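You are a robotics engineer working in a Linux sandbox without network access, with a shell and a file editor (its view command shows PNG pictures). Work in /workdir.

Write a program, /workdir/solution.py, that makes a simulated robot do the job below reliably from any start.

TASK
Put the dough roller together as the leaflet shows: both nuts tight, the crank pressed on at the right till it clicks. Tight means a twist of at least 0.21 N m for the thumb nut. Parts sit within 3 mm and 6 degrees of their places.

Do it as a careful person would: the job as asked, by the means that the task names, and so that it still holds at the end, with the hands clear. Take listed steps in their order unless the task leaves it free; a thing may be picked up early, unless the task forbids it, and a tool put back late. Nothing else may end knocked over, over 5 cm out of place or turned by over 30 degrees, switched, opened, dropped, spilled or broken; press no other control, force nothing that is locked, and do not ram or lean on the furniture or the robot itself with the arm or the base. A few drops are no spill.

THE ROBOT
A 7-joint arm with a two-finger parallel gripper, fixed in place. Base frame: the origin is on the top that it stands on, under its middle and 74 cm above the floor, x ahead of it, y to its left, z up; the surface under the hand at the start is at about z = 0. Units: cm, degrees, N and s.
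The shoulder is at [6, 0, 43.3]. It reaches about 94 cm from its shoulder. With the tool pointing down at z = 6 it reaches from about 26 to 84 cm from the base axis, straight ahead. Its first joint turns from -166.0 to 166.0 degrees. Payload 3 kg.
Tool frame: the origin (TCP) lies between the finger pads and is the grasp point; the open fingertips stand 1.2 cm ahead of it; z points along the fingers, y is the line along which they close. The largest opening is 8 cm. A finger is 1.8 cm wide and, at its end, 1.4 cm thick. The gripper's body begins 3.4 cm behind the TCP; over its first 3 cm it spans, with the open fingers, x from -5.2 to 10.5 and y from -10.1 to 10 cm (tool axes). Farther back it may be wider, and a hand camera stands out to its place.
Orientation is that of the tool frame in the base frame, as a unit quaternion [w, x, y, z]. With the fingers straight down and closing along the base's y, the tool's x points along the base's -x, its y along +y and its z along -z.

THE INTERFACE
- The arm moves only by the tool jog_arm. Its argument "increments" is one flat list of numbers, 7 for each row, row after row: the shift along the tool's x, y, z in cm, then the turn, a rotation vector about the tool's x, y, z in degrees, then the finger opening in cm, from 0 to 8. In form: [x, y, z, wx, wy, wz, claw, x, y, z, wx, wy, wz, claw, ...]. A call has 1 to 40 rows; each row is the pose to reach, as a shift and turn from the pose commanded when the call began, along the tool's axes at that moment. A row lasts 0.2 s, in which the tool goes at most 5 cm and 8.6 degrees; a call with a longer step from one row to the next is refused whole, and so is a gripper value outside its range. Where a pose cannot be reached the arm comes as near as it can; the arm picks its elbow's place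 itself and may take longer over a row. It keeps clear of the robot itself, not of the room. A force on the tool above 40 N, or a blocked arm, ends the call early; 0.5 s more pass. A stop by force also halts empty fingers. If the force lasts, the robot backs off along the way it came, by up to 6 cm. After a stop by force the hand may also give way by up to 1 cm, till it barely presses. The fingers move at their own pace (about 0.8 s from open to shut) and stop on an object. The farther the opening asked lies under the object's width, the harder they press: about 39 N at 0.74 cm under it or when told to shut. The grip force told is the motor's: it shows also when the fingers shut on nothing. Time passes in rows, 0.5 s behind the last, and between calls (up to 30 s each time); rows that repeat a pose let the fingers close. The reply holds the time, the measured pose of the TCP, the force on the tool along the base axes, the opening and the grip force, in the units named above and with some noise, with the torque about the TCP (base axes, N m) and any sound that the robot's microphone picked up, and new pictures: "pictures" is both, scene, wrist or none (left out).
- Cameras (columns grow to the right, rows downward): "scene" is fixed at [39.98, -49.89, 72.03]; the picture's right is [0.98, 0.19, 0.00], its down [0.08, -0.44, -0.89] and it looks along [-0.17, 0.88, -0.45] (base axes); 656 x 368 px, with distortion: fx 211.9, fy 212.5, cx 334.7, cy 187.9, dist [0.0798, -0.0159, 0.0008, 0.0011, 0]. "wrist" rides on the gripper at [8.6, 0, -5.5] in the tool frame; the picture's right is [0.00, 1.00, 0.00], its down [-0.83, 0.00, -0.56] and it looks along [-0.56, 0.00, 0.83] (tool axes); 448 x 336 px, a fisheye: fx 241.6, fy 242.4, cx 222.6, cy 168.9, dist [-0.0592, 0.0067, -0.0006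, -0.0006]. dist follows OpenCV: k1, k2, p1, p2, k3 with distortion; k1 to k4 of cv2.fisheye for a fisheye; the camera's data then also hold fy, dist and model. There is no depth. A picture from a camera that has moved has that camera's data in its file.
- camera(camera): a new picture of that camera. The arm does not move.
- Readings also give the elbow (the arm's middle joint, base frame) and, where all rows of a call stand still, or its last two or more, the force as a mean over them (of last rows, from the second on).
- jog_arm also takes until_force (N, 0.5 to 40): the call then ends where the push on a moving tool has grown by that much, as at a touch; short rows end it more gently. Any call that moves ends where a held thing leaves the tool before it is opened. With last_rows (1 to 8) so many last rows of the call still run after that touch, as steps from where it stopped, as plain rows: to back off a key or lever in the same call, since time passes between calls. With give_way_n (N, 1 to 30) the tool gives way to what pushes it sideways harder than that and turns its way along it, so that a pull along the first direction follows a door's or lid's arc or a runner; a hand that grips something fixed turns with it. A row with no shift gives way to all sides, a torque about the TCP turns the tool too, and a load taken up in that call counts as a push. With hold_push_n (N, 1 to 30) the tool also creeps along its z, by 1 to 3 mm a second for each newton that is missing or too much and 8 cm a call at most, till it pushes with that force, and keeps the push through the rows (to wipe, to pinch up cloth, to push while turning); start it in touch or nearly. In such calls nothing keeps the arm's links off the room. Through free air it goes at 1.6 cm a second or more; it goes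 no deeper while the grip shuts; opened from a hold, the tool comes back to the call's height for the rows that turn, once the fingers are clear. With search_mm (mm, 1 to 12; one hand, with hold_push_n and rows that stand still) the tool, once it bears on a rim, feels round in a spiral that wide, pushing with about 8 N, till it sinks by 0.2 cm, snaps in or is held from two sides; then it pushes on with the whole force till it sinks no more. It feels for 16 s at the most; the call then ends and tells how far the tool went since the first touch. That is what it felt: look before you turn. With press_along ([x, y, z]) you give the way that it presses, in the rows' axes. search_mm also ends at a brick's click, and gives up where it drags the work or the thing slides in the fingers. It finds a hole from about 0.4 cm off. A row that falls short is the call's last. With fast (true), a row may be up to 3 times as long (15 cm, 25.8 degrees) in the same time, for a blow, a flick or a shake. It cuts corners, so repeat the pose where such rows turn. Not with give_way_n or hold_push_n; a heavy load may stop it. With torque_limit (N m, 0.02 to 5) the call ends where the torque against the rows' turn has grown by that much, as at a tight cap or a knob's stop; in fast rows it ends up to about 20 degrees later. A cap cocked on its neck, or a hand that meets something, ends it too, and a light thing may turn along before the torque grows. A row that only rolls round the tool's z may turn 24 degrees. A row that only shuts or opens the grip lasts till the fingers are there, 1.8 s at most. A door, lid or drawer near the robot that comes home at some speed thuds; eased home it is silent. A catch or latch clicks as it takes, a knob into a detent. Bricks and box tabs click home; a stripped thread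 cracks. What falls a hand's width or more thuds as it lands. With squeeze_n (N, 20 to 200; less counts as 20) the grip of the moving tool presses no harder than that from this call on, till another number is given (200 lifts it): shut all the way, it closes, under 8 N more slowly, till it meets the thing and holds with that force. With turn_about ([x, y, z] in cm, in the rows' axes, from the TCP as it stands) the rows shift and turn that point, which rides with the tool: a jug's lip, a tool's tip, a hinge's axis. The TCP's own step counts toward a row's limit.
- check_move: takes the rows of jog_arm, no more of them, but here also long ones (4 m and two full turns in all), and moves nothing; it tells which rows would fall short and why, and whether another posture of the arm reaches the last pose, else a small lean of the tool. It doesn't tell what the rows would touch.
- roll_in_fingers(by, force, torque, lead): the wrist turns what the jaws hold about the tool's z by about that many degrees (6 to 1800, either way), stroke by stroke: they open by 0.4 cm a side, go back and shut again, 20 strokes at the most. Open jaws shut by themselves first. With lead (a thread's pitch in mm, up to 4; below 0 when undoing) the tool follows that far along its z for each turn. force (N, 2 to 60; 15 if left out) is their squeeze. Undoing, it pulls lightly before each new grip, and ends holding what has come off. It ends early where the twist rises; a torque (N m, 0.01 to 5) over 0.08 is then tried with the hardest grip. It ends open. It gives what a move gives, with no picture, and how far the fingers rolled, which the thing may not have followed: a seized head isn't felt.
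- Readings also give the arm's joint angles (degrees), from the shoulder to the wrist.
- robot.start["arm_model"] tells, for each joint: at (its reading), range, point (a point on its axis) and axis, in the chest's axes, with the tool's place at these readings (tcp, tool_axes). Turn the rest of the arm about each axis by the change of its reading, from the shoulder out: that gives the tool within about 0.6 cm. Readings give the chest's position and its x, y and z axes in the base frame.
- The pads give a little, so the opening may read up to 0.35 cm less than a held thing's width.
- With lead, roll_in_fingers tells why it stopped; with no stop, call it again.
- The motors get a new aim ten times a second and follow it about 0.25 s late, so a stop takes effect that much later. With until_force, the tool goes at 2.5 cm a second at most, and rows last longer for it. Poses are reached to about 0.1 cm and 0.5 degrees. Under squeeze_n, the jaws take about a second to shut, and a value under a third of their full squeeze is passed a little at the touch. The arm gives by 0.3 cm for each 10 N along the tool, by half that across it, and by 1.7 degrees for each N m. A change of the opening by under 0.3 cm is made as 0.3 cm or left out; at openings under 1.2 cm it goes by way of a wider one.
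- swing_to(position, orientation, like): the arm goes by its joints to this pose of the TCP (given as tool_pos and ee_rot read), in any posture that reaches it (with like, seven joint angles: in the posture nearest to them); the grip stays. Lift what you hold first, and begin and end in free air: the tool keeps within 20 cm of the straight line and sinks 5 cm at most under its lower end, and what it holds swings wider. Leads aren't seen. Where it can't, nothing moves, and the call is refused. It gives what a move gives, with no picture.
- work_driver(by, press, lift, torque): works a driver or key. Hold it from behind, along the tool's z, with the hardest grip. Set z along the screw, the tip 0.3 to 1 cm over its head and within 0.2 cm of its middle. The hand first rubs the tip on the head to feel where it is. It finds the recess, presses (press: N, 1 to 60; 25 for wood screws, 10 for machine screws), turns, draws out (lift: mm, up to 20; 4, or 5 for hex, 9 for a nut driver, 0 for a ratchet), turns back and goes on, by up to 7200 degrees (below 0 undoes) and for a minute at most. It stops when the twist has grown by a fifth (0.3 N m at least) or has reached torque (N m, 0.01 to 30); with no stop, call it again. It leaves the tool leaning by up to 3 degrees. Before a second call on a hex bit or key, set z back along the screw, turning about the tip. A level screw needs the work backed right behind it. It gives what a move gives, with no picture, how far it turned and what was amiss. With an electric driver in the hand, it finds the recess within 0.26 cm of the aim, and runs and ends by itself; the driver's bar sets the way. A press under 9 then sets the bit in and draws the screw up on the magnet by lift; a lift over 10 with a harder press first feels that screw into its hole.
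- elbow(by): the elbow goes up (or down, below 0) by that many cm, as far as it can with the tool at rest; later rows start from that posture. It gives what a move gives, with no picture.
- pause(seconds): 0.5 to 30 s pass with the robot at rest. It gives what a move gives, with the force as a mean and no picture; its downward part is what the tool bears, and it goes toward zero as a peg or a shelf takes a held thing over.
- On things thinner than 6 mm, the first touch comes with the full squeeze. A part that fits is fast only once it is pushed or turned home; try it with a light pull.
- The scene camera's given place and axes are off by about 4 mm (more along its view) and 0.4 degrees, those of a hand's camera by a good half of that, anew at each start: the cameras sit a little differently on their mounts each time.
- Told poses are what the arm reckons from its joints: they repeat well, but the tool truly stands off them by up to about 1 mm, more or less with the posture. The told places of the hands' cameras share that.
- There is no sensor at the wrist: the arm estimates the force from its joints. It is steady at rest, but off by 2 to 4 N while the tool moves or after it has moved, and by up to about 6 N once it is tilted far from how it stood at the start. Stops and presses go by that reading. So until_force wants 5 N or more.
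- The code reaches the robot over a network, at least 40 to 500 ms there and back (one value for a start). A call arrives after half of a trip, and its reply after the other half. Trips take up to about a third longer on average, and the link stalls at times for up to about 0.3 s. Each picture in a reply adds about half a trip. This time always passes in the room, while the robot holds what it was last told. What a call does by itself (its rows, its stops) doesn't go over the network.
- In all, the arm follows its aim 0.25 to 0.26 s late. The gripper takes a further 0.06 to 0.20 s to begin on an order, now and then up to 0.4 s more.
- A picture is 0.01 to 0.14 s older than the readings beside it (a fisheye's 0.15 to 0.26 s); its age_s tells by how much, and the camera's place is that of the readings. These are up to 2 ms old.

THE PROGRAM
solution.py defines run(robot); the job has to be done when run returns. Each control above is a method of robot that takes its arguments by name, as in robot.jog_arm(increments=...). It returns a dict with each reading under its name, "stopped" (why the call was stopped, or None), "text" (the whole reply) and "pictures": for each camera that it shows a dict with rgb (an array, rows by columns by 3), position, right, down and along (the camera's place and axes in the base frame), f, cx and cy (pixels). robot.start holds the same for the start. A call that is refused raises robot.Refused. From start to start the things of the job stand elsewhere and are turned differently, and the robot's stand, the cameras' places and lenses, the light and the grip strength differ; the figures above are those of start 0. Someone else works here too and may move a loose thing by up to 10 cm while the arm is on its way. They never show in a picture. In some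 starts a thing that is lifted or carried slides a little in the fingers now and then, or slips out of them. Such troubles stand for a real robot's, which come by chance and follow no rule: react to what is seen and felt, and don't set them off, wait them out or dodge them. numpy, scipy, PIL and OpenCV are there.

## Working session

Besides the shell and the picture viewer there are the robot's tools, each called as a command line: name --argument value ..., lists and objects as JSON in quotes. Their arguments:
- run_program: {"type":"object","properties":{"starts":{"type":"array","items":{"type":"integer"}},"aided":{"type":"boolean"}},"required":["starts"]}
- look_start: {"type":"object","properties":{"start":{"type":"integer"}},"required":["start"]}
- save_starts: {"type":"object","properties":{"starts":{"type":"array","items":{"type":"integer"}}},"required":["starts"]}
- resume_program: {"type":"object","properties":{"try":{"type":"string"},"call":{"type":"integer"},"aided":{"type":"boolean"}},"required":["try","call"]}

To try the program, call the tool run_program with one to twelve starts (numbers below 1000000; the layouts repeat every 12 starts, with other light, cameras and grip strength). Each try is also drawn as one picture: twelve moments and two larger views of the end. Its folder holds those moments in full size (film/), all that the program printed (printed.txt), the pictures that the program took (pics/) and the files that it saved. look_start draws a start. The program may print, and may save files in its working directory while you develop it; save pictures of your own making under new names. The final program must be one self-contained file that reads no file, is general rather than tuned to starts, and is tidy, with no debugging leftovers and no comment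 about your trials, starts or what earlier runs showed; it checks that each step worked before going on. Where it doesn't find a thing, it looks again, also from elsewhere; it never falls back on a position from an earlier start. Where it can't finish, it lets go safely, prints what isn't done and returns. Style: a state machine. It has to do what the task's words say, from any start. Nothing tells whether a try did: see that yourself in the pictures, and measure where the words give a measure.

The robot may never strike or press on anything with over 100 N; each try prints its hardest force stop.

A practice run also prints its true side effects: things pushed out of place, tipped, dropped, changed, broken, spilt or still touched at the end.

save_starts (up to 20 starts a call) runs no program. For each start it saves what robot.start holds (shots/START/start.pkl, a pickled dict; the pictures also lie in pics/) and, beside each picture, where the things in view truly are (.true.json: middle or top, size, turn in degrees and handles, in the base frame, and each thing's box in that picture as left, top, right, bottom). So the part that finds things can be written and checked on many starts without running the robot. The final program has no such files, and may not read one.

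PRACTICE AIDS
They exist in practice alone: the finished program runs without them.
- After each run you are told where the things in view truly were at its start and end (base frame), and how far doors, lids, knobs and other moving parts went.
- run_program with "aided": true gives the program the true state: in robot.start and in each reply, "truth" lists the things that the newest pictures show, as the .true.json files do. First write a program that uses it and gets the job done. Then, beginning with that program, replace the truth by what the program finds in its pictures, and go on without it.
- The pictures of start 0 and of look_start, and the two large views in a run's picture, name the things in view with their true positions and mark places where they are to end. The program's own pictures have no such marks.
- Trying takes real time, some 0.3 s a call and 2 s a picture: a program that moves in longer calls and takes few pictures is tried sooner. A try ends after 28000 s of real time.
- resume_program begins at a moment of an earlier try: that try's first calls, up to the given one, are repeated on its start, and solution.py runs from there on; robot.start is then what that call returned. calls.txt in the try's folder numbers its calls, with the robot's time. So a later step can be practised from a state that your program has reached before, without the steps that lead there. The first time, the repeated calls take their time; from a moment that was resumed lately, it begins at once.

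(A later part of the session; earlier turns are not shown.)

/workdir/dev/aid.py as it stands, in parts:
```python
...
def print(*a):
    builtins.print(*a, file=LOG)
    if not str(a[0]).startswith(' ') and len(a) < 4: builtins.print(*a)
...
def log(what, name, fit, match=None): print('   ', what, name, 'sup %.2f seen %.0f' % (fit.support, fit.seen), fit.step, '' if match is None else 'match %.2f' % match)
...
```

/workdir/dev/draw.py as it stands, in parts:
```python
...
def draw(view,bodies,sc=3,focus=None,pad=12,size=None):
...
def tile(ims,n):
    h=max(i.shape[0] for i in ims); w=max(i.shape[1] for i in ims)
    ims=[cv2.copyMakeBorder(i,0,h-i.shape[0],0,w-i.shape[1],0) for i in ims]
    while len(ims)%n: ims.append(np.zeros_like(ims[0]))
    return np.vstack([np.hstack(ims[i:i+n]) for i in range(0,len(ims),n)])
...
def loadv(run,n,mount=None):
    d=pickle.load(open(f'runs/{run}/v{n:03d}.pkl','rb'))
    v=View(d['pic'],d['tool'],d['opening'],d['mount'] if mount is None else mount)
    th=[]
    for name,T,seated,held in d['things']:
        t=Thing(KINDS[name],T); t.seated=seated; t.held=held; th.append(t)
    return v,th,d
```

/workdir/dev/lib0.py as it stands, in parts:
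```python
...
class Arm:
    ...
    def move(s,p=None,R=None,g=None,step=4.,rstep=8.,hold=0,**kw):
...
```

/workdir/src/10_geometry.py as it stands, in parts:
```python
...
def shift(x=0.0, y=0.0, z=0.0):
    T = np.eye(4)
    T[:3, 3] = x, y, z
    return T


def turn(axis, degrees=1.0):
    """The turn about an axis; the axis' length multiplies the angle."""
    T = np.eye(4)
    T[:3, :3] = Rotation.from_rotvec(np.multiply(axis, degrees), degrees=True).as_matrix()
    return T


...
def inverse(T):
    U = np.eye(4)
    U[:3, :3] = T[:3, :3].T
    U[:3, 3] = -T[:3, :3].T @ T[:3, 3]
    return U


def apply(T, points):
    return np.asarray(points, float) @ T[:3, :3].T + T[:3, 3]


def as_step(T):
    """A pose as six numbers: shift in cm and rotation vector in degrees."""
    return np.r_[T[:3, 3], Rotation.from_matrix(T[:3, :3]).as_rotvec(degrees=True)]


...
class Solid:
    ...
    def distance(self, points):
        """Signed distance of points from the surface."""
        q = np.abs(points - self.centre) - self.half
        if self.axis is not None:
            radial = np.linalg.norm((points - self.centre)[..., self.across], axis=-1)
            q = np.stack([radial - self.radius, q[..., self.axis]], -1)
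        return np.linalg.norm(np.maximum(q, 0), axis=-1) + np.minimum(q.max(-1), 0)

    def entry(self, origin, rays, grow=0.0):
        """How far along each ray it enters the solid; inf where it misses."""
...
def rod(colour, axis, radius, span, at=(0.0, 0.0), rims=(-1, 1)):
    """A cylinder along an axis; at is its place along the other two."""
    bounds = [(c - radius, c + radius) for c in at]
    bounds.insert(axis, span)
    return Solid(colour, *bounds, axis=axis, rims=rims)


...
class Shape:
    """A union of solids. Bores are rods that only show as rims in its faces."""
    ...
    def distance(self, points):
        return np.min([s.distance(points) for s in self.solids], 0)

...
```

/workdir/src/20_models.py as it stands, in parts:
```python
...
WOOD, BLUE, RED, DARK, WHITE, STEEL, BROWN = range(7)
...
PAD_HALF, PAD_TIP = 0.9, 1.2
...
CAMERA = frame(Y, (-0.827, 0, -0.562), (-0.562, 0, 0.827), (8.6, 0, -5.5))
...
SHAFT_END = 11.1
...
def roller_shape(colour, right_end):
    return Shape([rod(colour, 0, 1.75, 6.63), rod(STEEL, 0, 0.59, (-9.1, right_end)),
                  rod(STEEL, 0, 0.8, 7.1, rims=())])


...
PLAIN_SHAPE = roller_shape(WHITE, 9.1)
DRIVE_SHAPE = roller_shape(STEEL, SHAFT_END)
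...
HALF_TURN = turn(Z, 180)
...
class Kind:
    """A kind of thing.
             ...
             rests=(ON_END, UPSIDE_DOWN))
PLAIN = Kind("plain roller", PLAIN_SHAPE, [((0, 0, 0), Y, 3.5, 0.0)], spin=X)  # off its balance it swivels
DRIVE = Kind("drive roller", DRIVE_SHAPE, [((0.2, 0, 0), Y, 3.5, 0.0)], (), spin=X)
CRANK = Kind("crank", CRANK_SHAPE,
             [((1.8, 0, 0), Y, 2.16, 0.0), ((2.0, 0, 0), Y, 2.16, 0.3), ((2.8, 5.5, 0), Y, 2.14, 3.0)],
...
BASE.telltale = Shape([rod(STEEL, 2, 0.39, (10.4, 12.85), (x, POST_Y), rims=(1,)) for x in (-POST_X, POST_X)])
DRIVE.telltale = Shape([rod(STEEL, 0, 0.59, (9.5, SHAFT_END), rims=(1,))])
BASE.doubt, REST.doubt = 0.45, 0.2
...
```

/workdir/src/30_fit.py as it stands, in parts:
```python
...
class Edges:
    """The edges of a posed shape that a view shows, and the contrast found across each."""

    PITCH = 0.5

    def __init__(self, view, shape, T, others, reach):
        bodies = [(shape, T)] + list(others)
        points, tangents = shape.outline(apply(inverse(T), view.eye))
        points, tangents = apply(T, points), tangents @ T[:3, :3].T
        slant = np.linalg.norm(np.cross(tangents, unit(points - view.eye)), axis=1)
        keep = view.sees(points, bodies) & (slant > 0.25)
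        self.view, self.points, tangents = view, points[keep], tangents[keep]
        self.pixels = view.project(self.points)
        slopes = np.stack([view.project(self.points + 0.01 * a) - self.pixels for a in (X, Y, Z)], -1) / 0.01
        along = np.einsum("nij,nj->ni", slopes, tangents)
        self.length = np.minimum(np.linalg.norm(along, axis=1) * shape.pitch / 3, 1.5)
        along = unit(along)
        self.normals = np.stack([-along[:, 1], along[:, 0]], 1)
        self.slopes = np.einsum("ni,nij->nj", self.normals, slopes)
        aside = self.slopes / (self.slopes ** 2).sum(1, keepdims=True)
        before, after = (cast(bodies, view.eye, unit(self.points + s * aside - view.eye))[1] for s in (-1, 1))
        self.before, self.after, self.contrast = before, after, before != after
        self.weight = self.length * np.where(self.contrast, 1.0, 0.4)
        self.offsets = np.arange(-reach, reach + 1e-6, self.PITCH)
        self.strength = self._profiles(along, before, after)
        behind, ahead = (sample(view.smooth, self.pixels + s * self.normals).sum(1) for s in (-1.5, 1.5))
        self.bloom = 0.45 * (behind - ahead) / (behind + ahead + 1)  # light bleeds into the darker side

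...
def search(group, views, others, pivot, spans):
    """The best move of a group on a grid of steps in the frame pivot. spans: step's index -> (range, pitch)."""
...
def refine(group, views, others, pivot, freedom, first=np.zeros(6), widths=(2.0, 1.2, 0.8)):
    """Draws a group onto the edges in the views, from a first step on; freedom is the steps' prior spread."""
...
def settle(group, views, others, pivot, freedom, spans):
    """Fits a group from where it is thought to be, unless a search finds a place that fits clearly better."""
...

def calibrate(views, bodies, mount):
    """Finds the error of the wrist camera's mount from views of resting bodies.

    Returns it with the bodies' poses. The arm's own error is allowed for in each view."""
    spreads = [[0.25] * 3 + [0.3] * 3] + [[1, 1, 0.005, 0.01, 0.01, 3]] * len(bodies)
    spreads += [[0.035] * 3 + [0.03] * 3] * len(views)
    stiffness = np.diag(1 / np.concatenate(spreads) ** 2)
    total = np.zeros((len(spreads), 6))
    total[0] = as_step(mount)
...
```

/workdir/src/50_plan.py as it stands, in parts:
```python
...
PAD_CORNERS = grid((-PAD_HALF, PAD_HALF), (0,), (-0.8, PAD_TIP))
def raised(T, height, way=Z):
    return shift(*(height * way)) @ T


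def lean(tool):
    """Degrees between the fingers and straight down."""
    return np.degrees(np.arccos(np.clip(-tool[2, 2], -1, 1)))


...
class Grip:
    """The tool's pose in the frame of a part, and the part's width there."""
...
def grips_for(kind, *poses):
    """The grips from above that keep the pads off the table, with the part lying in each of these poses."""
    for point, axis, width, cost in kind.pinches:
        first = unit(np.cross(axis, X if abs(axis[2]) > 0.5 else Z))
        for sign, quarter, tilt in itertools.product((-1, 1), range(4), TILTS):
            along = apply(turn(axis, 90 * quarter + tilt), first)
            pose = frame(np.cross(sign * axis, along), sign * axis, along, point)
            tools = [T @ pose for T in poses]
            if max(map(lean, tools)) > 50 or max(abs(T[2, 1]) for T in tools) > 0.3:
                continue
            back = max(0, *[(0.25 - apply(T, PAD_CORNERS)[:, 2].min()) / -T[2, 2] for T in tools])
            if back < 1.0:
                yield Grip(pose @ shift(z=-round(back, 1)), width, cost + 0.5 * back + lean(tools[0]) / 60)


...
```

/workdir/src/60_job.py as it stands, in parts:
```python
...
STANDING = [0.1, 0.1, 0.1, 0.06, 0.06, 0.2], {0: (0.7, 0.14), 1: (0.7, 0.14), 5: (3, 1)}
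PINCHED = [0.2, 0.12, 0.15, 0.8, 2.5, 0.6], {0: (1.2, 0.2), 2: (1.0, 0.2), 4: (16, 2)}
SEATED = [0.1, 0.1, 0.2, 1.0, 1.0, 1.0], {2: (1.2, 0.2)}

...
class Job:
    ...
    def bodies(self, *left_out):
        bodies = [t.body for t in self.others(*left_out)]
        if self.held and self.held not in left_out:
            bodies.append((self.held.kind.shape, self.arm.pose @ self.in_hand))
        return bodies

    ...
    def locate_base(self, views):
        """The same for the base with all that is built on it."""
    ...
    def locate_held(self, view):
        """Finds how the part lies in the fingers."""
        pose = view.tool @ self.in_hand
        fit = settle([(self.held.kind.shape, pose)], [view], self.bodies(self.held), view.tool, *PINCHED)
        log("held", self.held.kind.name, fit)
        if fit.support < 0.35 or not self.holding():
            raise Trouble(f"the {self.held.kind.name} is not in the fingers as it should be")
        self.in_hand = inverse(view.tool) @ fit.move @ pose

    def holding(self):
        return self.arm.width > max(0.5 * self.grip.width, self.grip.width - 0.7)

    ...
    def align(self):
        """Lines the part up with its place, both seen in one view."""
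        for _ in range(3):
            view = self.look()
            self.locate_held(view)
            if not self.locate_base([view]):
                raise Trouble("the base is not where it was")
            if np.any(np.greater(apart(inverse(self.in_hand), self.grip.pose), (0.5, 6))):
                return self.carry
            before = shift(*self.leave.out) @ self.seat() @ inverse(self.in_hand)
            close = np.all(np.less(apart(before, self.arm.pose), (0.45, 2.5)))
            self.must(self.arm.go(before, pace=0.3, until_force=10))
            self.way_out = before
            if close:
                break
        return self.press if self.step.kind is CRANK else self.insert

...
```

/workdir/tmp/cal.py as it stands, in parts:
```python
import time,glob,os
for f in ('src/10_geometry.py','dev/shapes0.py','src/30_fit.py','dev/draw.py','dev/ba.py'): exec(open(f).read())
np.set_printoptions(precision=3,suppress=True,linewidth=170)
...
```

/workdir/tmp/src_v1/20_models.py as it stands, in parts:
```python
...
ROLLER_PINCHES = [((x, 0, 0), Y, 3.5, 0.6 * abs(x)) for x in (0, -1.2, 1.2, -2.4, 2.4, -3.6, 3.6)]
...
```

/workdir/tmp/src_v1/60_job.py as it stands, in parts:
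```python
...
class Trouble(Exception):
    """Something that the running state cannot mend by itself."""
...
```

```bash
cd /workdir && cat > tmp/r.py <<'E'
import glob,sys,time,json
for f in sorted(glob.glob('src/[1-5]*.py')): exec(open(f).read())
exec(open('dev/draw.py').read())
np.set_printoptions(precision=2,suppress=True,linewidth=170)
def rs(colour,right,face=0.42,ch=0.18,col=1.0,cl=0.5,neck=0.62):
    return Shape([rod(colour, 0, 1.75, 6.63), rod(STEEL, 0, 0.59, (-9.1+ch, right-ch)), rod(STEEL, 0, face, (-9.1, right))],[rod(STEEL,0,col,6.63)])
shape=rs(WHITE,9.1)
ims=[]
for n in (20,25,30):
    v,th,d=loadv('030_start0',n)
    held=[t for t in th if t.held][0]; others=[t.body for t in th if not t.held]
    best=[]
    t0=time.time()
    for a in range(-40,41,8):
        piv=v.tool
        mv=piv@turn(Y,a)@inverse(piv)
        g=[(shape,mv@held.pose)]
        first=search(g,[v],others,piv,{0:(1.2,0.2),2:(0.6,0.2),4:(4,2)})
        f=refine(g,[v],others,piv,[0.2,0.12,0.15,0.8,2.5,0.6],first)
        best.append((f.support,f.seen,a,f.step,f.move@mv@held.pose))
    best.sort(key=lambda e:-e[0])
    print(n,time.time()-t0)
    for b in best[:4]: print('  ',b[:4])
    ims.append(draw(v,[(shape,best[0][-1])],2))
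cv2.imwrite('tmp/a.png',tile(ims,2))
E
python tmp/r.py
```

```text
20 0.2651677131652832
   (np.float64(0.24685014254055487), np.float64(97.5), 8, array([ 0.17,  0.07, -0.37, -0.05,  1.86, -0.08]))
   (np.float64(0.23464292917053148), np.float64(101.38800605668827), 16, array([ 0.36,  0.05, -0.04,  0.07, -2.46,  0.07]))
   (np.float64(0.14424882269988365), np.float64(142.09301193996183), -24, array([-0.5 ,  0.08,  0.54, -0.06,  1.38,  0.17]))
   (np.float64(0.13622886324431507), np.float64(76.39093647963256), 40, array([ 0.8 ,  0.01,  0.52, -0.06,  0.14, -0.02]))
25 0.2857496738433838
   (np.float64(0.582843936138871), np.float64(83.50874886272103), 16, array([-0.04,  0.14,  0.24, -0.27, -3.99, -0.29]))
   (np.float64(0.31645618602804054), np.float64(124.6337280684733), -16, array([ 1.08, -0.05,  0.44, -0.02,  0.35,  0.17]))
   (np.float64(0.2794034936847652), np.float64(95.76441109017581), -32, array([ 0.44,  0.03,  0.62, -0.15,  3.16,  0.24]))
   (np.float64(0.27635689365323224), np.float64(117.51575408349214), -24, array([ 1.19, -0.12,  0.59, -0.01,  3.47,  0.03]))
30 0.2894749641418457
   (np.float64(0.36770031182444074), np.float64(145.77561081885602), -32, array([ 0.6 , -0.05,  0.39, -0.1 ,  0.35,  0.15]))
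   (np.float64(0.35286500300605295), np.float64(146.87014846771683), -40, array([ 0.49,  0.06,  0.7 , -0.16,  8.04,  0.17]))
   (np.float64(0.3097368316427803), np.float64(97.28688427733974), 8, array([-0.04,  0.03, -0.49,  0.13, -3.84,  0.19]))
   (np.float64(0.2727241391113478), np.float64(95.23399073655139), 0, array([-0.4 ,  0.04, -0.65,  0.06,  0.26,  0.15]))
```

View /workdir/tmp/a.png

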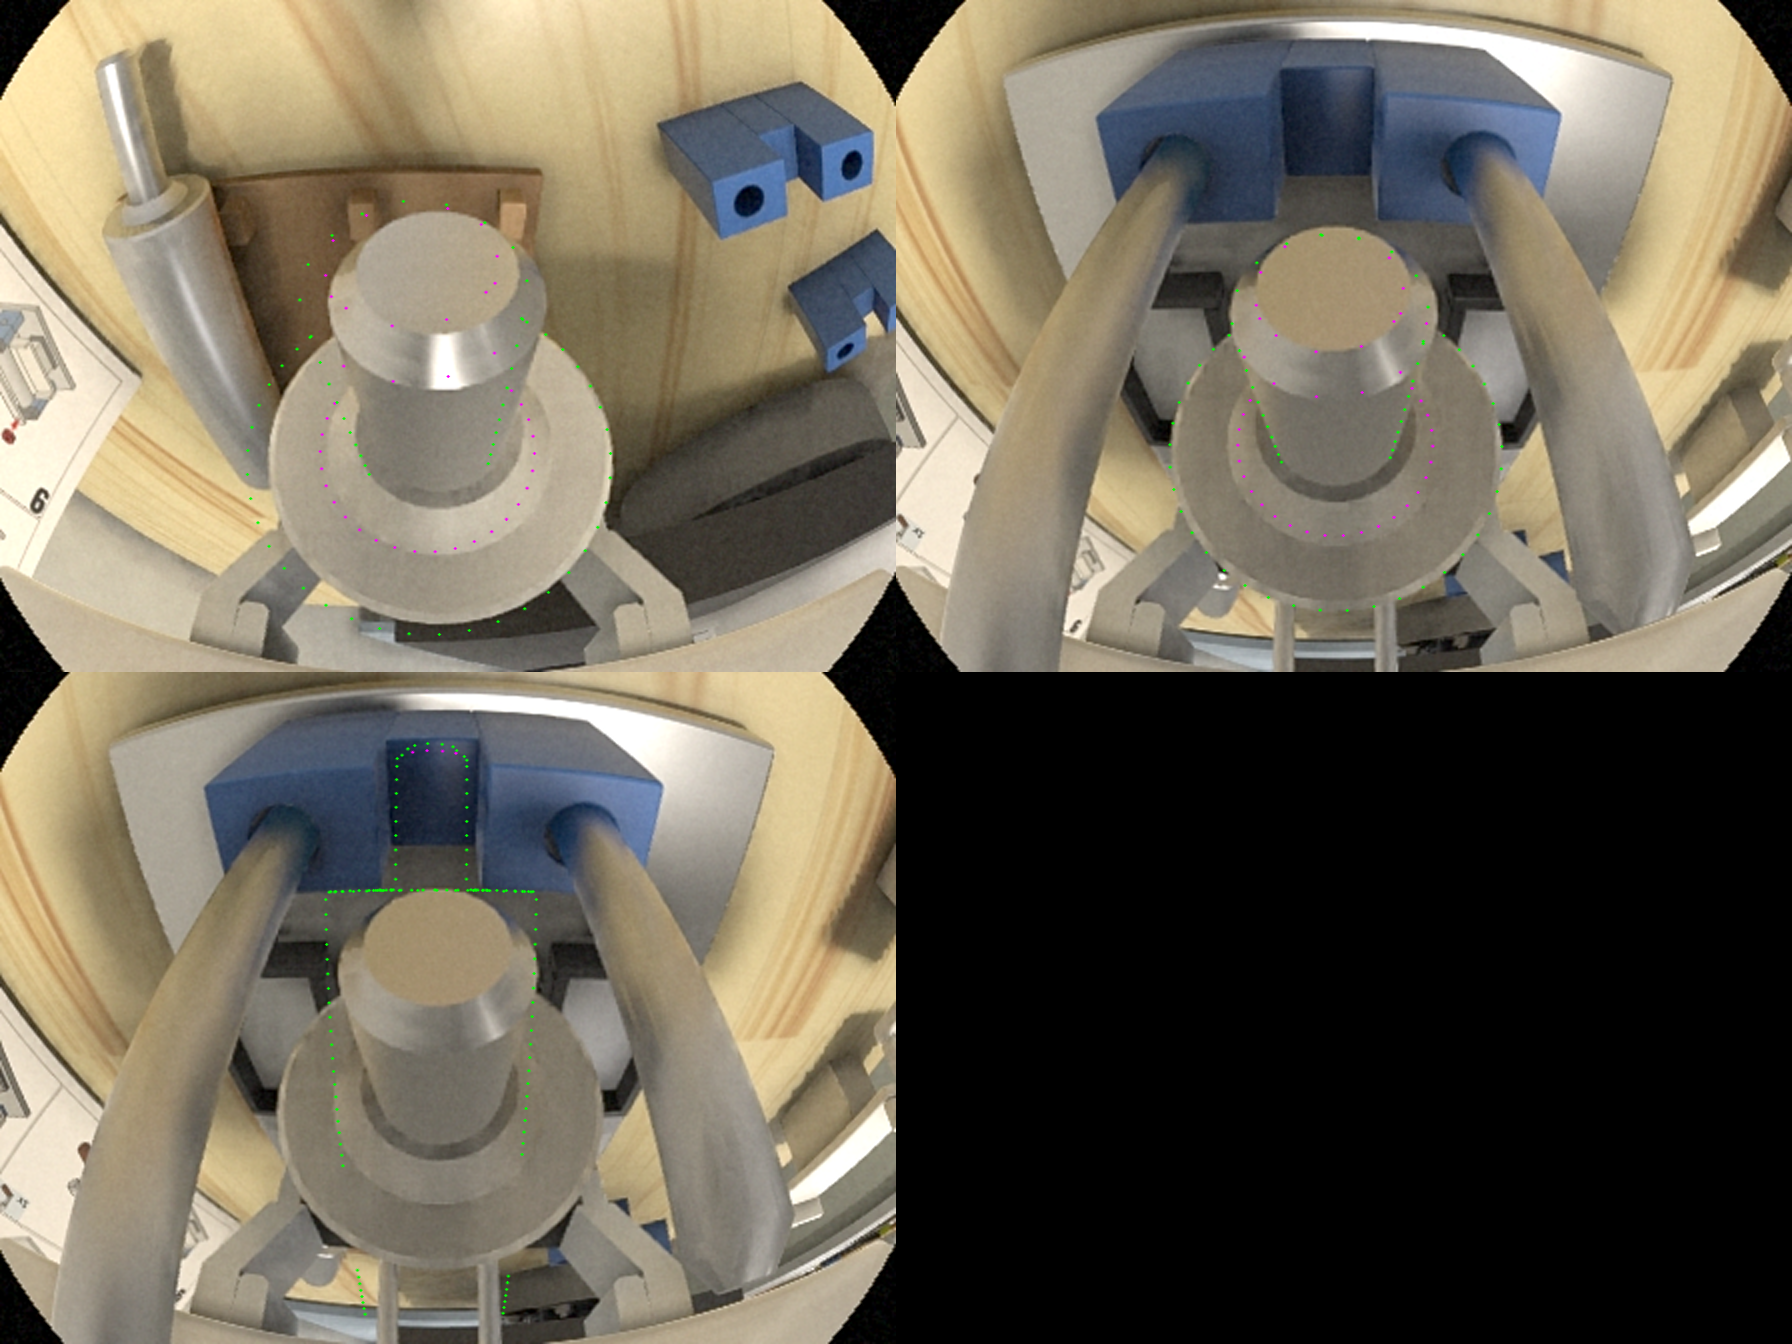

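```bash
cd /workdir && python - <<'E'
def sub(f,a,b,n=1):
    s=open(f).read(); assert s.count(a)>=1,(f,a); open(f,'w').write(s.replace(a,b) if n==0 else s.replace(a,b,n))
f='src/20_models.py'
sub(f,'''    return Shape([rod(colour, 0, 1.75, 6.63), rod(STEEL, 0, 0.59, (-9.1, right_end)),
                  rod(STEEL, 0, 0.8, 7.1, rims=())])''','''    return Shape([rod(colour, 0, 1.75, 6.63), rod(STEEL, 0, 0.59, (-8.92, right_end - 0.18)),
                  rod(STEEL, 0, 0.42, (-9.1, right_end))], [rod(STEEL, 0, 1.0, 6.63)])''')
sub(f,'''PLAIN = Kind("plain roller", PLAIN_SHAPE, [((0, 0, 0), Y, 3.5, 0.0)], spin=X)  # off its balance it swivels
DRIVE = Kind("drive roller", DRIVE_SHAPE, [((0.2, 0, 0), Y, 3.5, 0.0)], (), spin=X)
''','''ROLLER_PINCHES = [((x, 0, 0.3), Y, 3.5, abs(x)) for x in (0, -1.2, 1.2, -2.4, 2.4)]
ROLLS = [turn(X, angle) for angle in (-10, 10)]
PLAIN = Kind("plain roller", PLAIN_SHAPE, ROLLER_PINCHES, [HALF_TURN, *ROLLS, *(HALF_TURN @ ROLLS)], spin=X)
DRIVE = Kind("drive roller", DRIVE_SHAPE, ROLLER_PINCHES, ROLLS, spin=X)
''')
sub(f,'(9.5, SHAFT_END), rims=(1,))','(9.5, SHAFT_END - 0.18), rims=(1,))')
f='src/30_fit.py'
sub(f,'''    """The edges of a posed shape that a view shows, and the contrast found across each."""

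    PITCH = 0.5
''','''    """The edges of a posed shape that a view shows, and the contrast found across each.

    Offsets across an edge are in pixels, but close to the lens in units of FINEST cm."""

    PITCH, FINEST = 0.5, 0.04
''')
sub(f,'''        self.normals = np.stack([-along[:, 1], along[:, 0]], 1)
        self.slopes = np.einsum("ni,nij->nj", self.normals, slopes)
''','''        scale = np.maximum(self.FINEST * view.focus[0] / np.linalg.norm(self.points - view.eye, axis=1), 1)
        self.normals = np.stack([-along[:, 1], along[:, 0]], 1) * scale[:, None]
        self.slopes = np.einsum("ni,nij->nj", self.normals, slopes) / scale[:, None] ** 2
''')
sub(f,"(behind + ahead + 1)  # light","(behind + ahead + 1) / scale  # light")
sub(f,'''def calibrate(''','''def in_fingers(shape, pose, view, others):
    """The fit and pose of a pinched part, which may have slid between the pads or swivelled about them."""
    pitch = min(np.degrees(0.12 / shape.radius), 2.0)
    freedom, spans = [0.2, 0.12, 0.15, 0.8, 2.5, 0.6], {0: (1.3, 0.13), 2: (1.3, 0.13), 4: (4, pitch)}
    best = -np.inf, None, None
    for angle in sorted(range(-42, 43, 7), key=abs):
        start = view.tool @ turn(Y, angle) @ inverse(view.tool) @ pose
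        fit = settle([(shape, start)], [view], others, view.tool, freedom, spans)
        merit = fit.support * fit.seen / (fit.seen + 10) - abs(angle) / 300
        best = max(best, (merit, fit, fit.move @ start), key=lambda entry: entry[0])
        if best[0] > 0.75:
            break
    return best[1:]


def calibrate(''')
f='src/50_plan.py'
sub(f,'''            back = max(0, *[(0.25 - apply(T, PAD_CORNERS)[:, 2].min()) / -T[2, 2] for T in tools])
            if back < 1.0:
                yield Grip(pose @ shift(z=-round(back, 1)), width, cost + 0.5 * back + lean(tools[0]) / 60)
''','''            for T in poses:
                pose = raised(pose, max(0.25 - apply(T @ pose, PAD_CORNERS)[:, 2].min(), 0), T[2, :3])
            off = apply(inverse(pose), point)
            if abs(off[0]) < PAD_HALF and off[2] < PAD_TIP - 0.05:
                yield Grip(pose, width, cost + 0.5 * np.linalg.norm(off) + lean(tools[0]) / 60)
''')
f='src/60_job.py'
sub(f,'''PINCHED = [0.2, 0.12, 0.15, 0.8, 2.5, 0.6], {0: (1.2, 0.2), 2: (1.0, 0.2), 4: (16, 2)}
''','')
sub(f,'''        """Finds how the part lies in the fingers."""
        pose = view.tool @ self.in_hand
        fit = settle([(self.held.kind.shape, pose)], [view], self.bodies(self.held), view.tool, *PINCHED)
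        log("held", self.held.kind.name, fit)
        if fit.support < 0.35 or not self.holding():
            raise Trouble(f"the {self.held.kind.name} is not in the fingers as it should be")
        self.in_hand = inverse(view.tool) @ fit.move @ pose
''','''        """Finds how the part lies in the fingers; tells whether that is seen well."""
        if not self.holding():
            raise Trouble(f"the {self.held.kind.name} has left the fingers")
        fit, pose = in_fingers(self.held.kind.shape, view.tool @ self.in_hand, view, self.bodies(self.held))
        log("held", self.held.kind.name, fit, as_step(inverse(view.tool) @ pose @ inverse(self.in_hand))[4])
        if fit.support > 0.45:
            self.in_hand = inverse(view.tool) @ pose
        return fit.support > 0.45
''')
sub(f,'''            self.locate_held(view)
            if not self.locate_base([view]):''','''            if not self.locate_held(view):
                self.place = self.leave = None
                return self.carry
            if not self.locate_base([view]):''')
E
cat > tmp/r.py <<'E'
import glob,sys,time,json
for f in sorted(glob.glob('src/[1-5]*.py')): exec(open(f).read())
exec(open('dev/draw.py').read())
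np.set_printoptions(precision=2,suppress=True,linewidth=170)
ims=[]
for n in map(int,sys.argv[2:]):
    v,th,d=loadv(sys.argv[1],n)
    held=[t for t in th if t.held][0]; others=[t.body for t in th if not t.held]
    t0=time.time()
    f,pose=in_fingers(held.kind.shape,held.pose,v,others)
    print(n,'%.1fs'%(time.time()-t0),held.kind.name,'%.2f %.0f'%(f.support,f.seen),as_step(inverse(v.tool)@pose@inverse(held.pose)@v.tool))
    ims.append(draw(v,[(held.kind.shape,pose)],1.4))
cv2.imwrite('tmp/a.png',tile(ims,3))
E
grep -B1 "held" runs/030_start0/log.txt | grep look | tr '\n' ' '; python tmp/r.py 030_start0 12 13 16 20 25 30 35 40 45
```

```text
    look 12 t=96     look 13 t=108     look 16 t=151     look 17 t=158     look 20 t=204     look 25 t=237     look 30 t=271     look 35 t=305     look 40 t=338     look 45 t=372     look 50 t=406     look 55 t=439     look 60 t=473     look 61 t=476 12 0.0s bearing block 0.95 105 [ 0.05  0.07 -0.05  0.14  0.82 -0.04]
13 0.0s bearing block 0.95 98 [-0.14 -0.09 -0.12 -0.19 -0.62 -0.15]
16 0.0s bearing block 0.91 145 [ 0.12 -0.05 -0.03 -0.12 -0.46 -0.01]
20 0.6s plain roller 0.79 113 [-0.03  0.15 -0.23  0.11  9.31  0.2 ]
25 0.7s plain roller 0.80 83 [ 0.09  0.09  0.6   0.11 16.17  0.16]
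30 0.7s plain roller 0.81 91 [-0.    0.12  0.4   0.08 12.71  0.12]
35 0.6s plain roller 0.72 99 [ 0.01  0.09  0.41  0.08 12.8   0.12]
40 0.6s plain roller 0.66 104 [-0.07  0.07  0.29  0.08 11.17  0.15]
45 0.6s plain roller 0.78 82 [-0.04  0.09  0.72  0.11 16.7   0.16]
```

View /workdir/tmp/a.png

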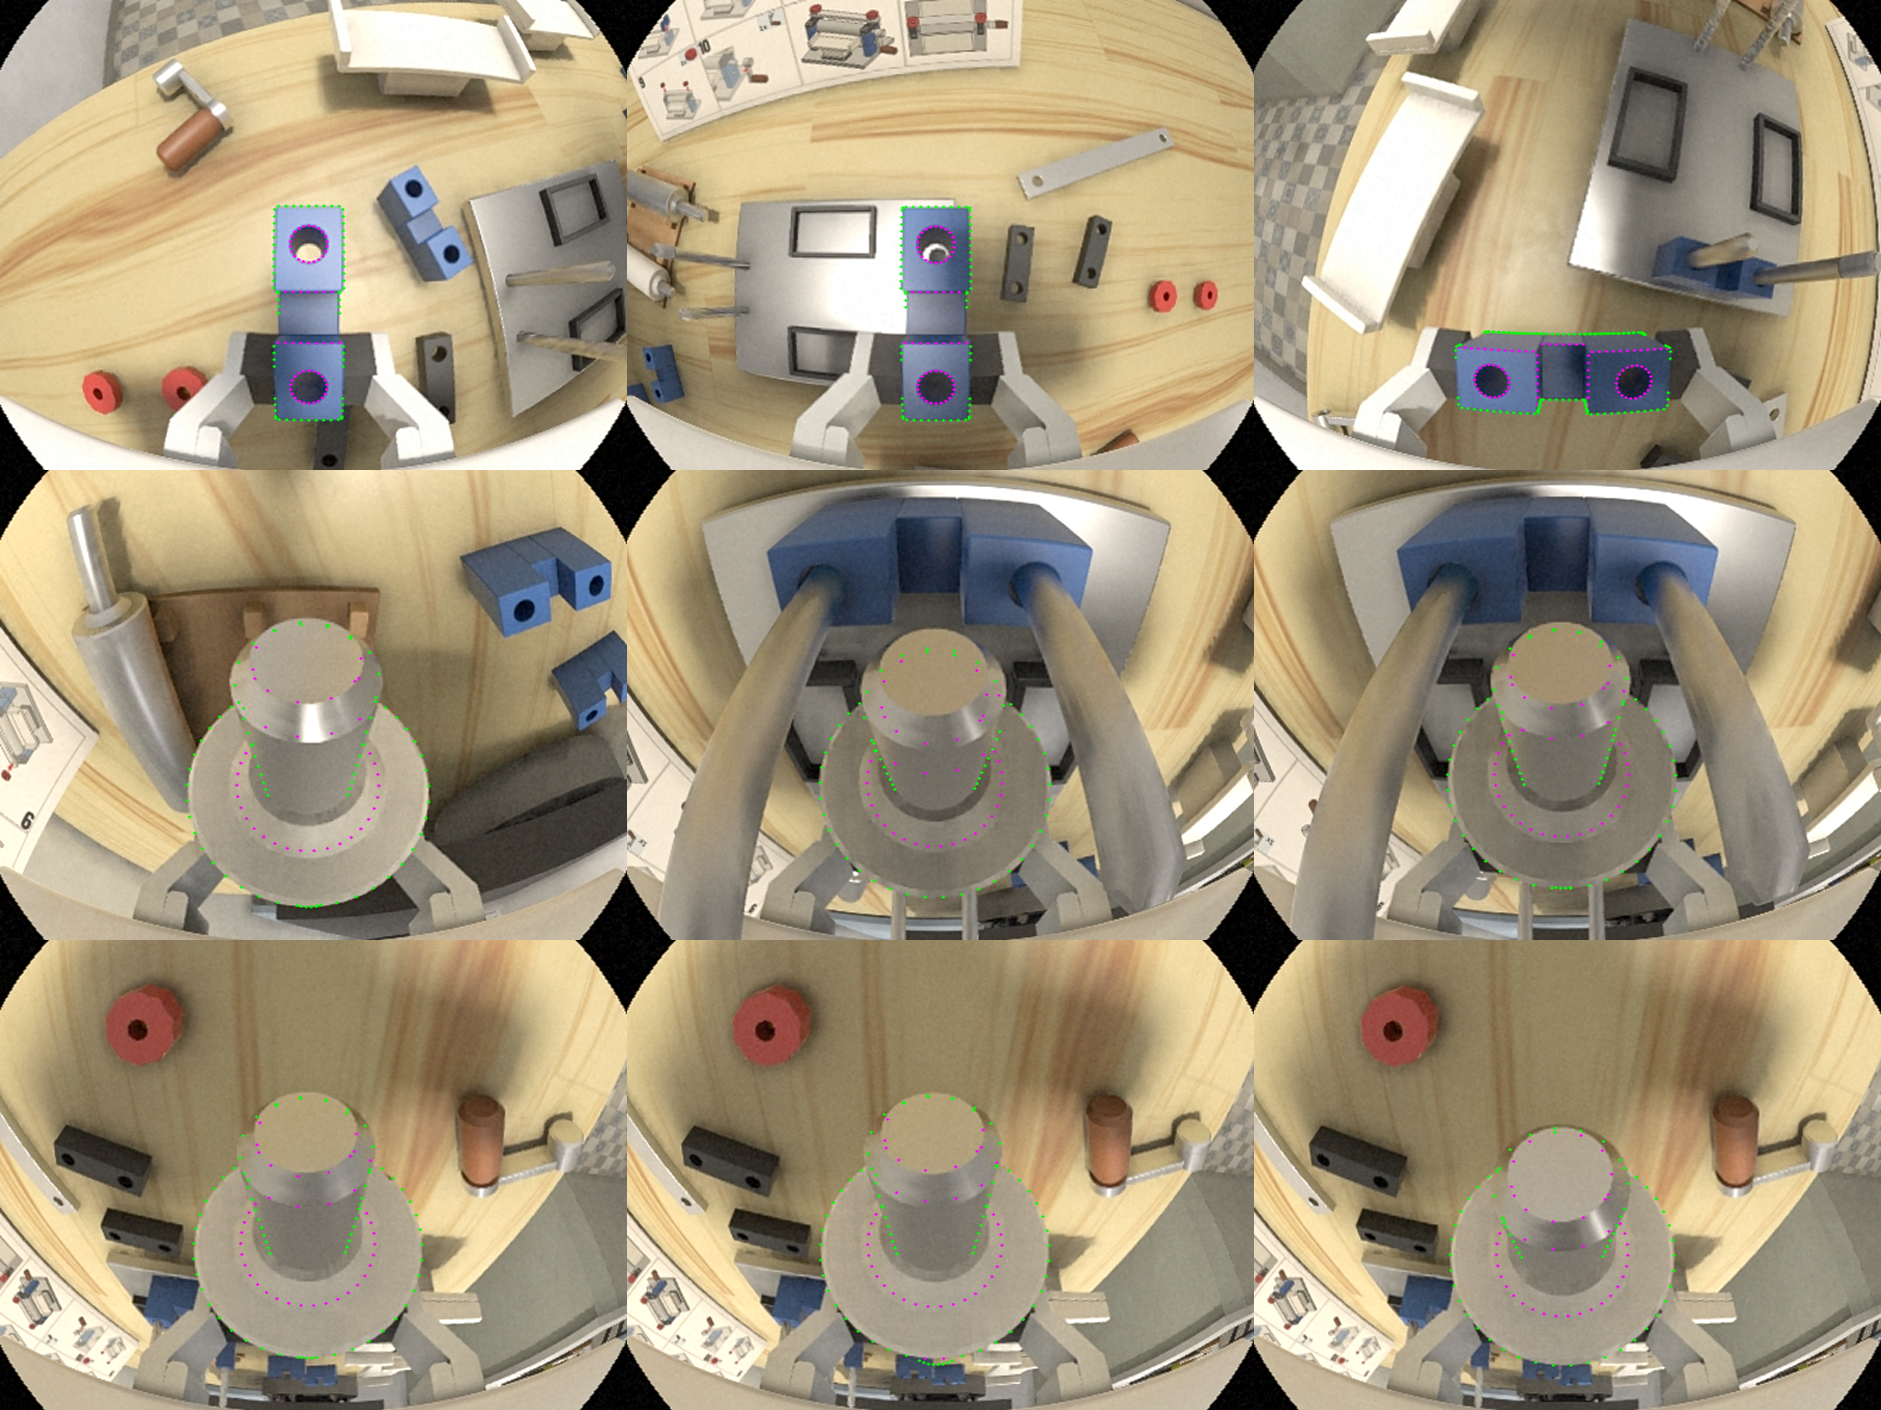

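```bash
cd /workdir && cat > tmp/sub.py <<'E'
def sub(f,a,b,n=1):
    f={'g':'src/10_geometry.py','m':'src/20_models.py','f':'src/30_fit.py','d':'src/35_find.py','a':'src/40_arm.py','p':'src/50_plan.py','j':'src/60_job.py'}.get(f,f)
    s=open(f).read(); assert s.count(a)>=1,(f,a); assert n==0 or s.count(a)==1,('many',f,a); open(f,'w').write(s.replace(a,b))
E
python - <<'E'
exec(open('tmp/sub.py').read())
sub('p','''                yield Grip(pose, width, cost + 0.5 * np.linalg.norm(off) + lean(tools[0]) / 60)
''','''                crowding = max(5.0 - kind.shape.distance(apply(pose, CAMERA[:3, 3])), 0)
                yield Grip(pose, width, cost + 0.5 * np.linalg.norm(off) + lean(tools[0]) / 60 + crowding)
''')
E
(time python tmp/plan.py 0 1 2 3 4 5 > tmp/p1.txt 2>&1 &  python tmp/plan.py 6 7 8 9 10 11 > tmp/p2.txt 2>&1; wait); cat tmp/p1.txt tmp/p2.txt | grep -E "LAYOUT|roller|NO PLAN|STG|None|bar|short [1-9]" | cut -c1-140
```

```text
LAYOUT 0
   plain roller               fin r28 w 3.5 [0.  0.  0.3] lean 22 cam+1 short 1.2 cost 0.4 1.3 2.8 z [17, 20] t1.2
   drive roller               fin r36 w 3.5 [0.  0.  0.3] lean 12 cam+1 short 0.0 cost 0.2 0.3 0.0 z [17, 20] t0.1
   tie bar                    fin r77 w 2.2 [0.  0.  1.5] lean 0 cam+0 short 0.0 cost 0.5 0.0 0.1 z [16, 16] t0.1
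LAYOUT 1
   plain roller               fin r35 w 3.5 [0.  0.  0.3] lean 12 cam+1 short 0.0 cost 0.2 0.6 0.6 z [17, 20] t0.3
   drive roller               fin r38 w 3.5 [0.  0.  0.3] lean 12 cam+1 short 0.0 cost 0.2 0.5 0.0 z [17, 20] t0.2
   tie bar                    fin r87 w 2.2 [0.  0.  1.7] lean 22 cam+1 short 0.0 cost 1.0 0.1 0.1 z [16, 20] t0.4
   crank                      STG r86 w 2.16 [2.  0.  0.6] lean 22 cam+1 short 0.0 cost 1.0 0.4 0.4 z [16, 16] t5.4
LAYOUT 2
   plain roller               fin r27 w 3.5 [0.  0.  0.3] lean 12 cam+1 short 0.0 cost 0.2 2.1 0.6 z [17, 20] t0.9
   right upper bearing block  fin r72 w 5.8 [0.  0.  2.7] lean 0 cam+0 short 1.97 cost 0.0 0.0 2.1 z [16, 20] t2.8
   left upper bearing block   fin r80 w 5.8 [0.  0.  2.7] lean 0 cam+0 short 1.97 cost 0.0 0.0 2.1 z [17, 20] t1.6
   drive roller               fin r33 w 3.5 [0.  0.  0.3] lean 22 cam+1 short 0.0 cost 0.4 0.2 0.6 z [17, 20] t0.3
    tie bar NO PLAN
    left thumb nut NO PLAN
LAYOUT 3
   right lower bearing block  fin r75 w 1.8 [ 0.  -1.9  2.7] lean 0 cam+0 short 2.7199999999999998 cost 0.5 0.0 2.6 z [31, 20] t3.4
   left lower bearing block   fin r70 w 1.8 [ 0.  -1.9  2.7] lean 0 cam+0 short 2.7199999999999998 cost 0.5 0.0 2.6 z [17, 16] t2.8
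   plain roller               fin r25 w 3.5 [1.2 0.  0.3] lean 22 cam+1 short 0.0 cost 1.6 1.9 0.8 z [17, 20] t1.4
   right upper bearing block  fin r37 w 5.8 [0.  0.  2.7] lean 12 cam+1 short 1.97 cost 0.2 0.0 2.1 z [16, 20] t2.8
   drive roller               fin r30 w 3.5 [0.  0.  0.3] lean 12 cam+1 short 0.0 cost 0.2 2.2 0.0 z [17, 20] t0.6
   tie bar                    fin r87 w 2.2 [0.  0.  1.7] lean 22 cam+1 short 0.0 cost 1.0 0.0 0.1 z [16, 16] t0.3
   crank                      STG r85 w 2.16 [2.  0.  0.6] lean 22 cam-1 short 0.0 cost 1.0 0.4 0.4 z [16, 16] t4.3
LAYOUT 4
   left lower bearing block   fin r73 w 1.8 [0.  1.9 2.7] lean 12 cam+1 short 2.7199999999999998 cost 0.7 0.3 2.6 z [17, 16] t2.5
   plain roller               fin r28 w 3.5 [0.  0.  0.3] lean 12 cam+1 short 0.0 cost 0.2 1.7 0.6 z [17, 20] t0.6
   left upper bearing block   fin r70 w 5.8 [0.  0.  2.7] lean 0 cam+0 short 1.97 cost 0.0 0.0 2.1 z [17, 20] t1.3
   drive roller               fin r32 w 3.5 [0.  0.  0.3] lean 22 cam+1 short 0.0 cost 0.4 0.5 0.6 z [17, 20] t0.3
   tie bar                    fin r73 w 2.2 [4.  0.  1.6] lean 12 cam-1 short 0.0 cost 1.6 0.3 0.1 z [16, 20] t0.7
LAYOUT 5
   plain roller               fin r25 w 3.5 [1.2 0.  0.3] lean 22 cam+1 short 0.0 cost 1.6 1.9 0.8 z [17, 20] t1.3
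   right upper bearing block  fin r36 w 1.8 [ 0.  -1.9  2.7] lean 22 cam+1 short 1.97 cost 0.9 0.0 2.0 z [16, 16] t2.8
   left upper bearing block   fin r31 w 5.8 [0.  0.  2.7] lean 32 cam+1 short 1.97 cost 0.5 0.0 1.9 z [20, 20] t1.5
   drive roller               fin r30 w 3.5 [0.  0.  0.3] lean 22 cam+1 short 0.0 cost 0.4 0.7 0.6 z [17, 20] t0.4
   tie bar                    fin r79 w 2.2 [0.  0.  1.4] lean 0 cam+0 short 0.0 cost 0.5 0.0 0.1 z [20, 16] t0.1
LAYOUT 6
   left lower bearing block   fin r66 w 1.8 [ 0.  -1.9  2.7] lean 0 cam+0 short 2.7199999999999998 cost 0.5 0.0 2.6 z [17, 16] t2.5
   plain roller               fin r28 w 3.5 [0.  0.  0.3] lean 12 cam+1 short 0.0 cost 0.2 1.9 0.6 z [17, 20] t0.8
   right upper bearing block  fin r75 w 5.8 [0.  0.  2.7] lean 0 cam+0 short 1.97 cost 0.0 0.0 2.1 z [16, 20] t2.6
   left upper bearing block   fin r37 w 5.8 [0.  0.  2.7] lean 12 cam+1 short 1.97 cost 0.2 0.0 2.1 z [17, 20] t1.4
   drive roller               fin r34 w 3.5 [0.  0.  0.3] lean 22 cam+1 short 0.0 cost 0.4 0.1 0.6 z [17, 20] t0.2
   tie bar                    fin r80 w 2.2 [0.  0.  1.5] lean 0 cam+0 short 0.0 cost 0.5 0.0 0.1 z [16, 16] t0.1
LAYOUT 7
   right lower bearing block  fin r38 w 1.8 [ 0.  -1.9  2.7] lean 12 cam+1 short 2.7199999999999998 cost 0.7 0.1 2.6 z [39, 16] t3.9
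   left lower bearing block   fin r74 w 1.8 [ 0.  -1.9  2.7] lean 32 cam-1 short 2.7199999999999998 cost 1.0 0.8 2.4 z [17, 16] t2.8
   plain roller               fin r27 w 3.5 [0.  0.  0.3] lean 12 cam+1 short 0.0 cost 0.2 2.5 0.6 z [17, 20] t1.2
   right upper bearing block  fin r31 w 5.8 [0.  0.  2.7] lean 22 cam+1 short 1.97 cost 0.4 0.0 2.0 z [16, 16] t2.9
   left upper bearing block   fin r68 w 5.8 [0.  0.  2.7] lean 12 cam-1 short 1.97 cost 0.2 1.1 2.1 z [17, 20] t2.2
   drive roller               fin r30 w 3.5 [0.  0.  0.3] lean 12 cam+1 short 0.0 cost 0.2 1.7 0.0 z [17, 20] t0.6
   tie bar                    fin r83 w 2.2 [0.  0.  1.6] lean 12 cam+1 short 0.0 cost 0.8 0.0 0.1 z [16, 20] t0.2
LAYOUT 8
   left lower bearing block   fin r78 w 1.8 [ 0.  -1.9  2.7] lean 12 cam+1 short 2.7199999999999998 cost 0.7 0.0 2.6 z [17, 16] t2.9
   plain roller               fin r25 w 3.5 [-1.2  0.   0.3] lean 22 cam-1 short 0.3 cost 3.8 3.6 0.9 z [17, 20] t1.9
   right upper bearing block  fin r38 w 5.8 [0.  0.  2.7] lean 0 cam+0 short 1.97 cost 0.0 0.2 2.1 z [16, 20] t3.0
   left upper bearing block   fin r72 w 5.8 [0.  0.  2.7] lean 12 cam+1 short 1.97 cost 0.2 0.0 2.1 z [17, 16] t1.5
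   drive roller               fin r32 w 3.5 [0.  0.  0.3] lean 22 cam+1 short 0.0 cost 0.4 0.4 0.6 z [17, 20] t0.3
   tie bar                    fin r85 w 2.2 [0.  0.  1.6] lean 12 cam+1 short 0.0 cost 0.8 0.0 0.1 z [16, 20] t0.2
    left thumb nut NO PLAN
   crank                      STG r86 w 2.16 [2.  0.  0.6] lean 22 cam+1 short 0.0 cost 1.0 2.2 0.4 z [16, 16] t5.5
LAYOUT 9
   left lower bearing block   fin r66 w 1.8 [0.  1.9 2.7] lean 0 cam+0 short 2.7199999999999998 cost 0.5 0.0 2.6 z [17, 16] t2.9
   plain roller               fin r29 w 3.5 [-2.4  0.   0.3] lean 12 cam-1 short 0.0 cost 3.1 0.2 0.2 z [17, 20] t1.1
   right upper bearing block  fin r33 w 5.8 [0.  0.  2.7] lean 12 cam+1 short 1.97 cost 0.2 0.2 2.1 z [16, 20] t2.9
   drive roller               fin r34 w 3.5 [0.  0.  0.3] lean 12 cam+1 short 0.0 cost 0.2 0.5 0.0 z [17, 20] t0.2
   tie bar                    fin r84 w 2.2 [0.  0.  1.7] lean 22 cam+1 short 0.0 cost 1.0 0.0 0.1 z [16, 16] t0.4
LAYOUT 10
   right lower bearing block  fin r38 w 1.8 [0.  1.9 2.7] lean 0 cam+0 short 2.7199999999999998 cost 0.5 0.1 2.6 z [32, 16] t3.3
   plain roller               fin r26 w 3.5 [1.2 0.  0.3] lean 22 cam+1 short 0.0 cost 1.6 1.8 0.8 z [17, 20] t1.2
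   right upper bearing block  fin r73 w 5.8 [0.  0.  2.7] lean 0 cam+0 short 1.97 cost 0.0 0.0 2.1 z [16, 20] t2.4
   left upper bearing block   fin r78 w 5.8 [0.  0.  2.7] lean 0 cam+0 short 1.97 cost 0.0 0.0 2.1 z [17, 20] t1.3
   drive roller               fin r32 w 3.5 [0.  0.  0.3] lean 22 cam+1 short 0.0 cost 0.4 0.4 0.6 z [17, 20] t0.3
   tie bar                    fin r83 w 2.2 [0.  0.  1.6] lean 12 cam+1 short 0.0 cost 0.8 0.0 0.1 z [16, 20] t0.1
LAYOUT 11
   left lower bearing block   fin r75 w 1.8 [ 0.  -1.9  2.7] lean 0 cam+0 short 2.7199999999999998 cost 0.5 0.1 2.6 z [17, 16] t2.4
   plain roller               fin r29 w 3.5 [0.  0.  0.3] lean 12 cam+1 short 0.0 cost 0.2 1.9 0.6 z [17, 20] t0.7
   right upper bearing block  fin r68 w 5.8 [0.  0.  2.7] lean 12 cam+1 short 1.97 cost 0.2 0.0 2.1 z [16, 20] t3.1
   left upper bearing block   fin r38 w 5.8 [0.  0.  2.7] lean 0 cam+0 short 1.97 cost 0.0 1.3 2.1 z [17, 20] t1.8
   drive roller               fin r33 w 3.5 [-2.4  0.   0.3] lean 12 cam+1 short 0.0 cost 2.6 2.3 0.0 z [17, 20] t1.1
   tie bar                    fin r87 w 2.2 [0.  0.  1.7] lean 22 cam+1 short 0.0 cost 1.0 0.0 0.1 z [16, 20] t0.3
real	3m31.137s
user	3m29.657s
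sys	0m0.068s
```

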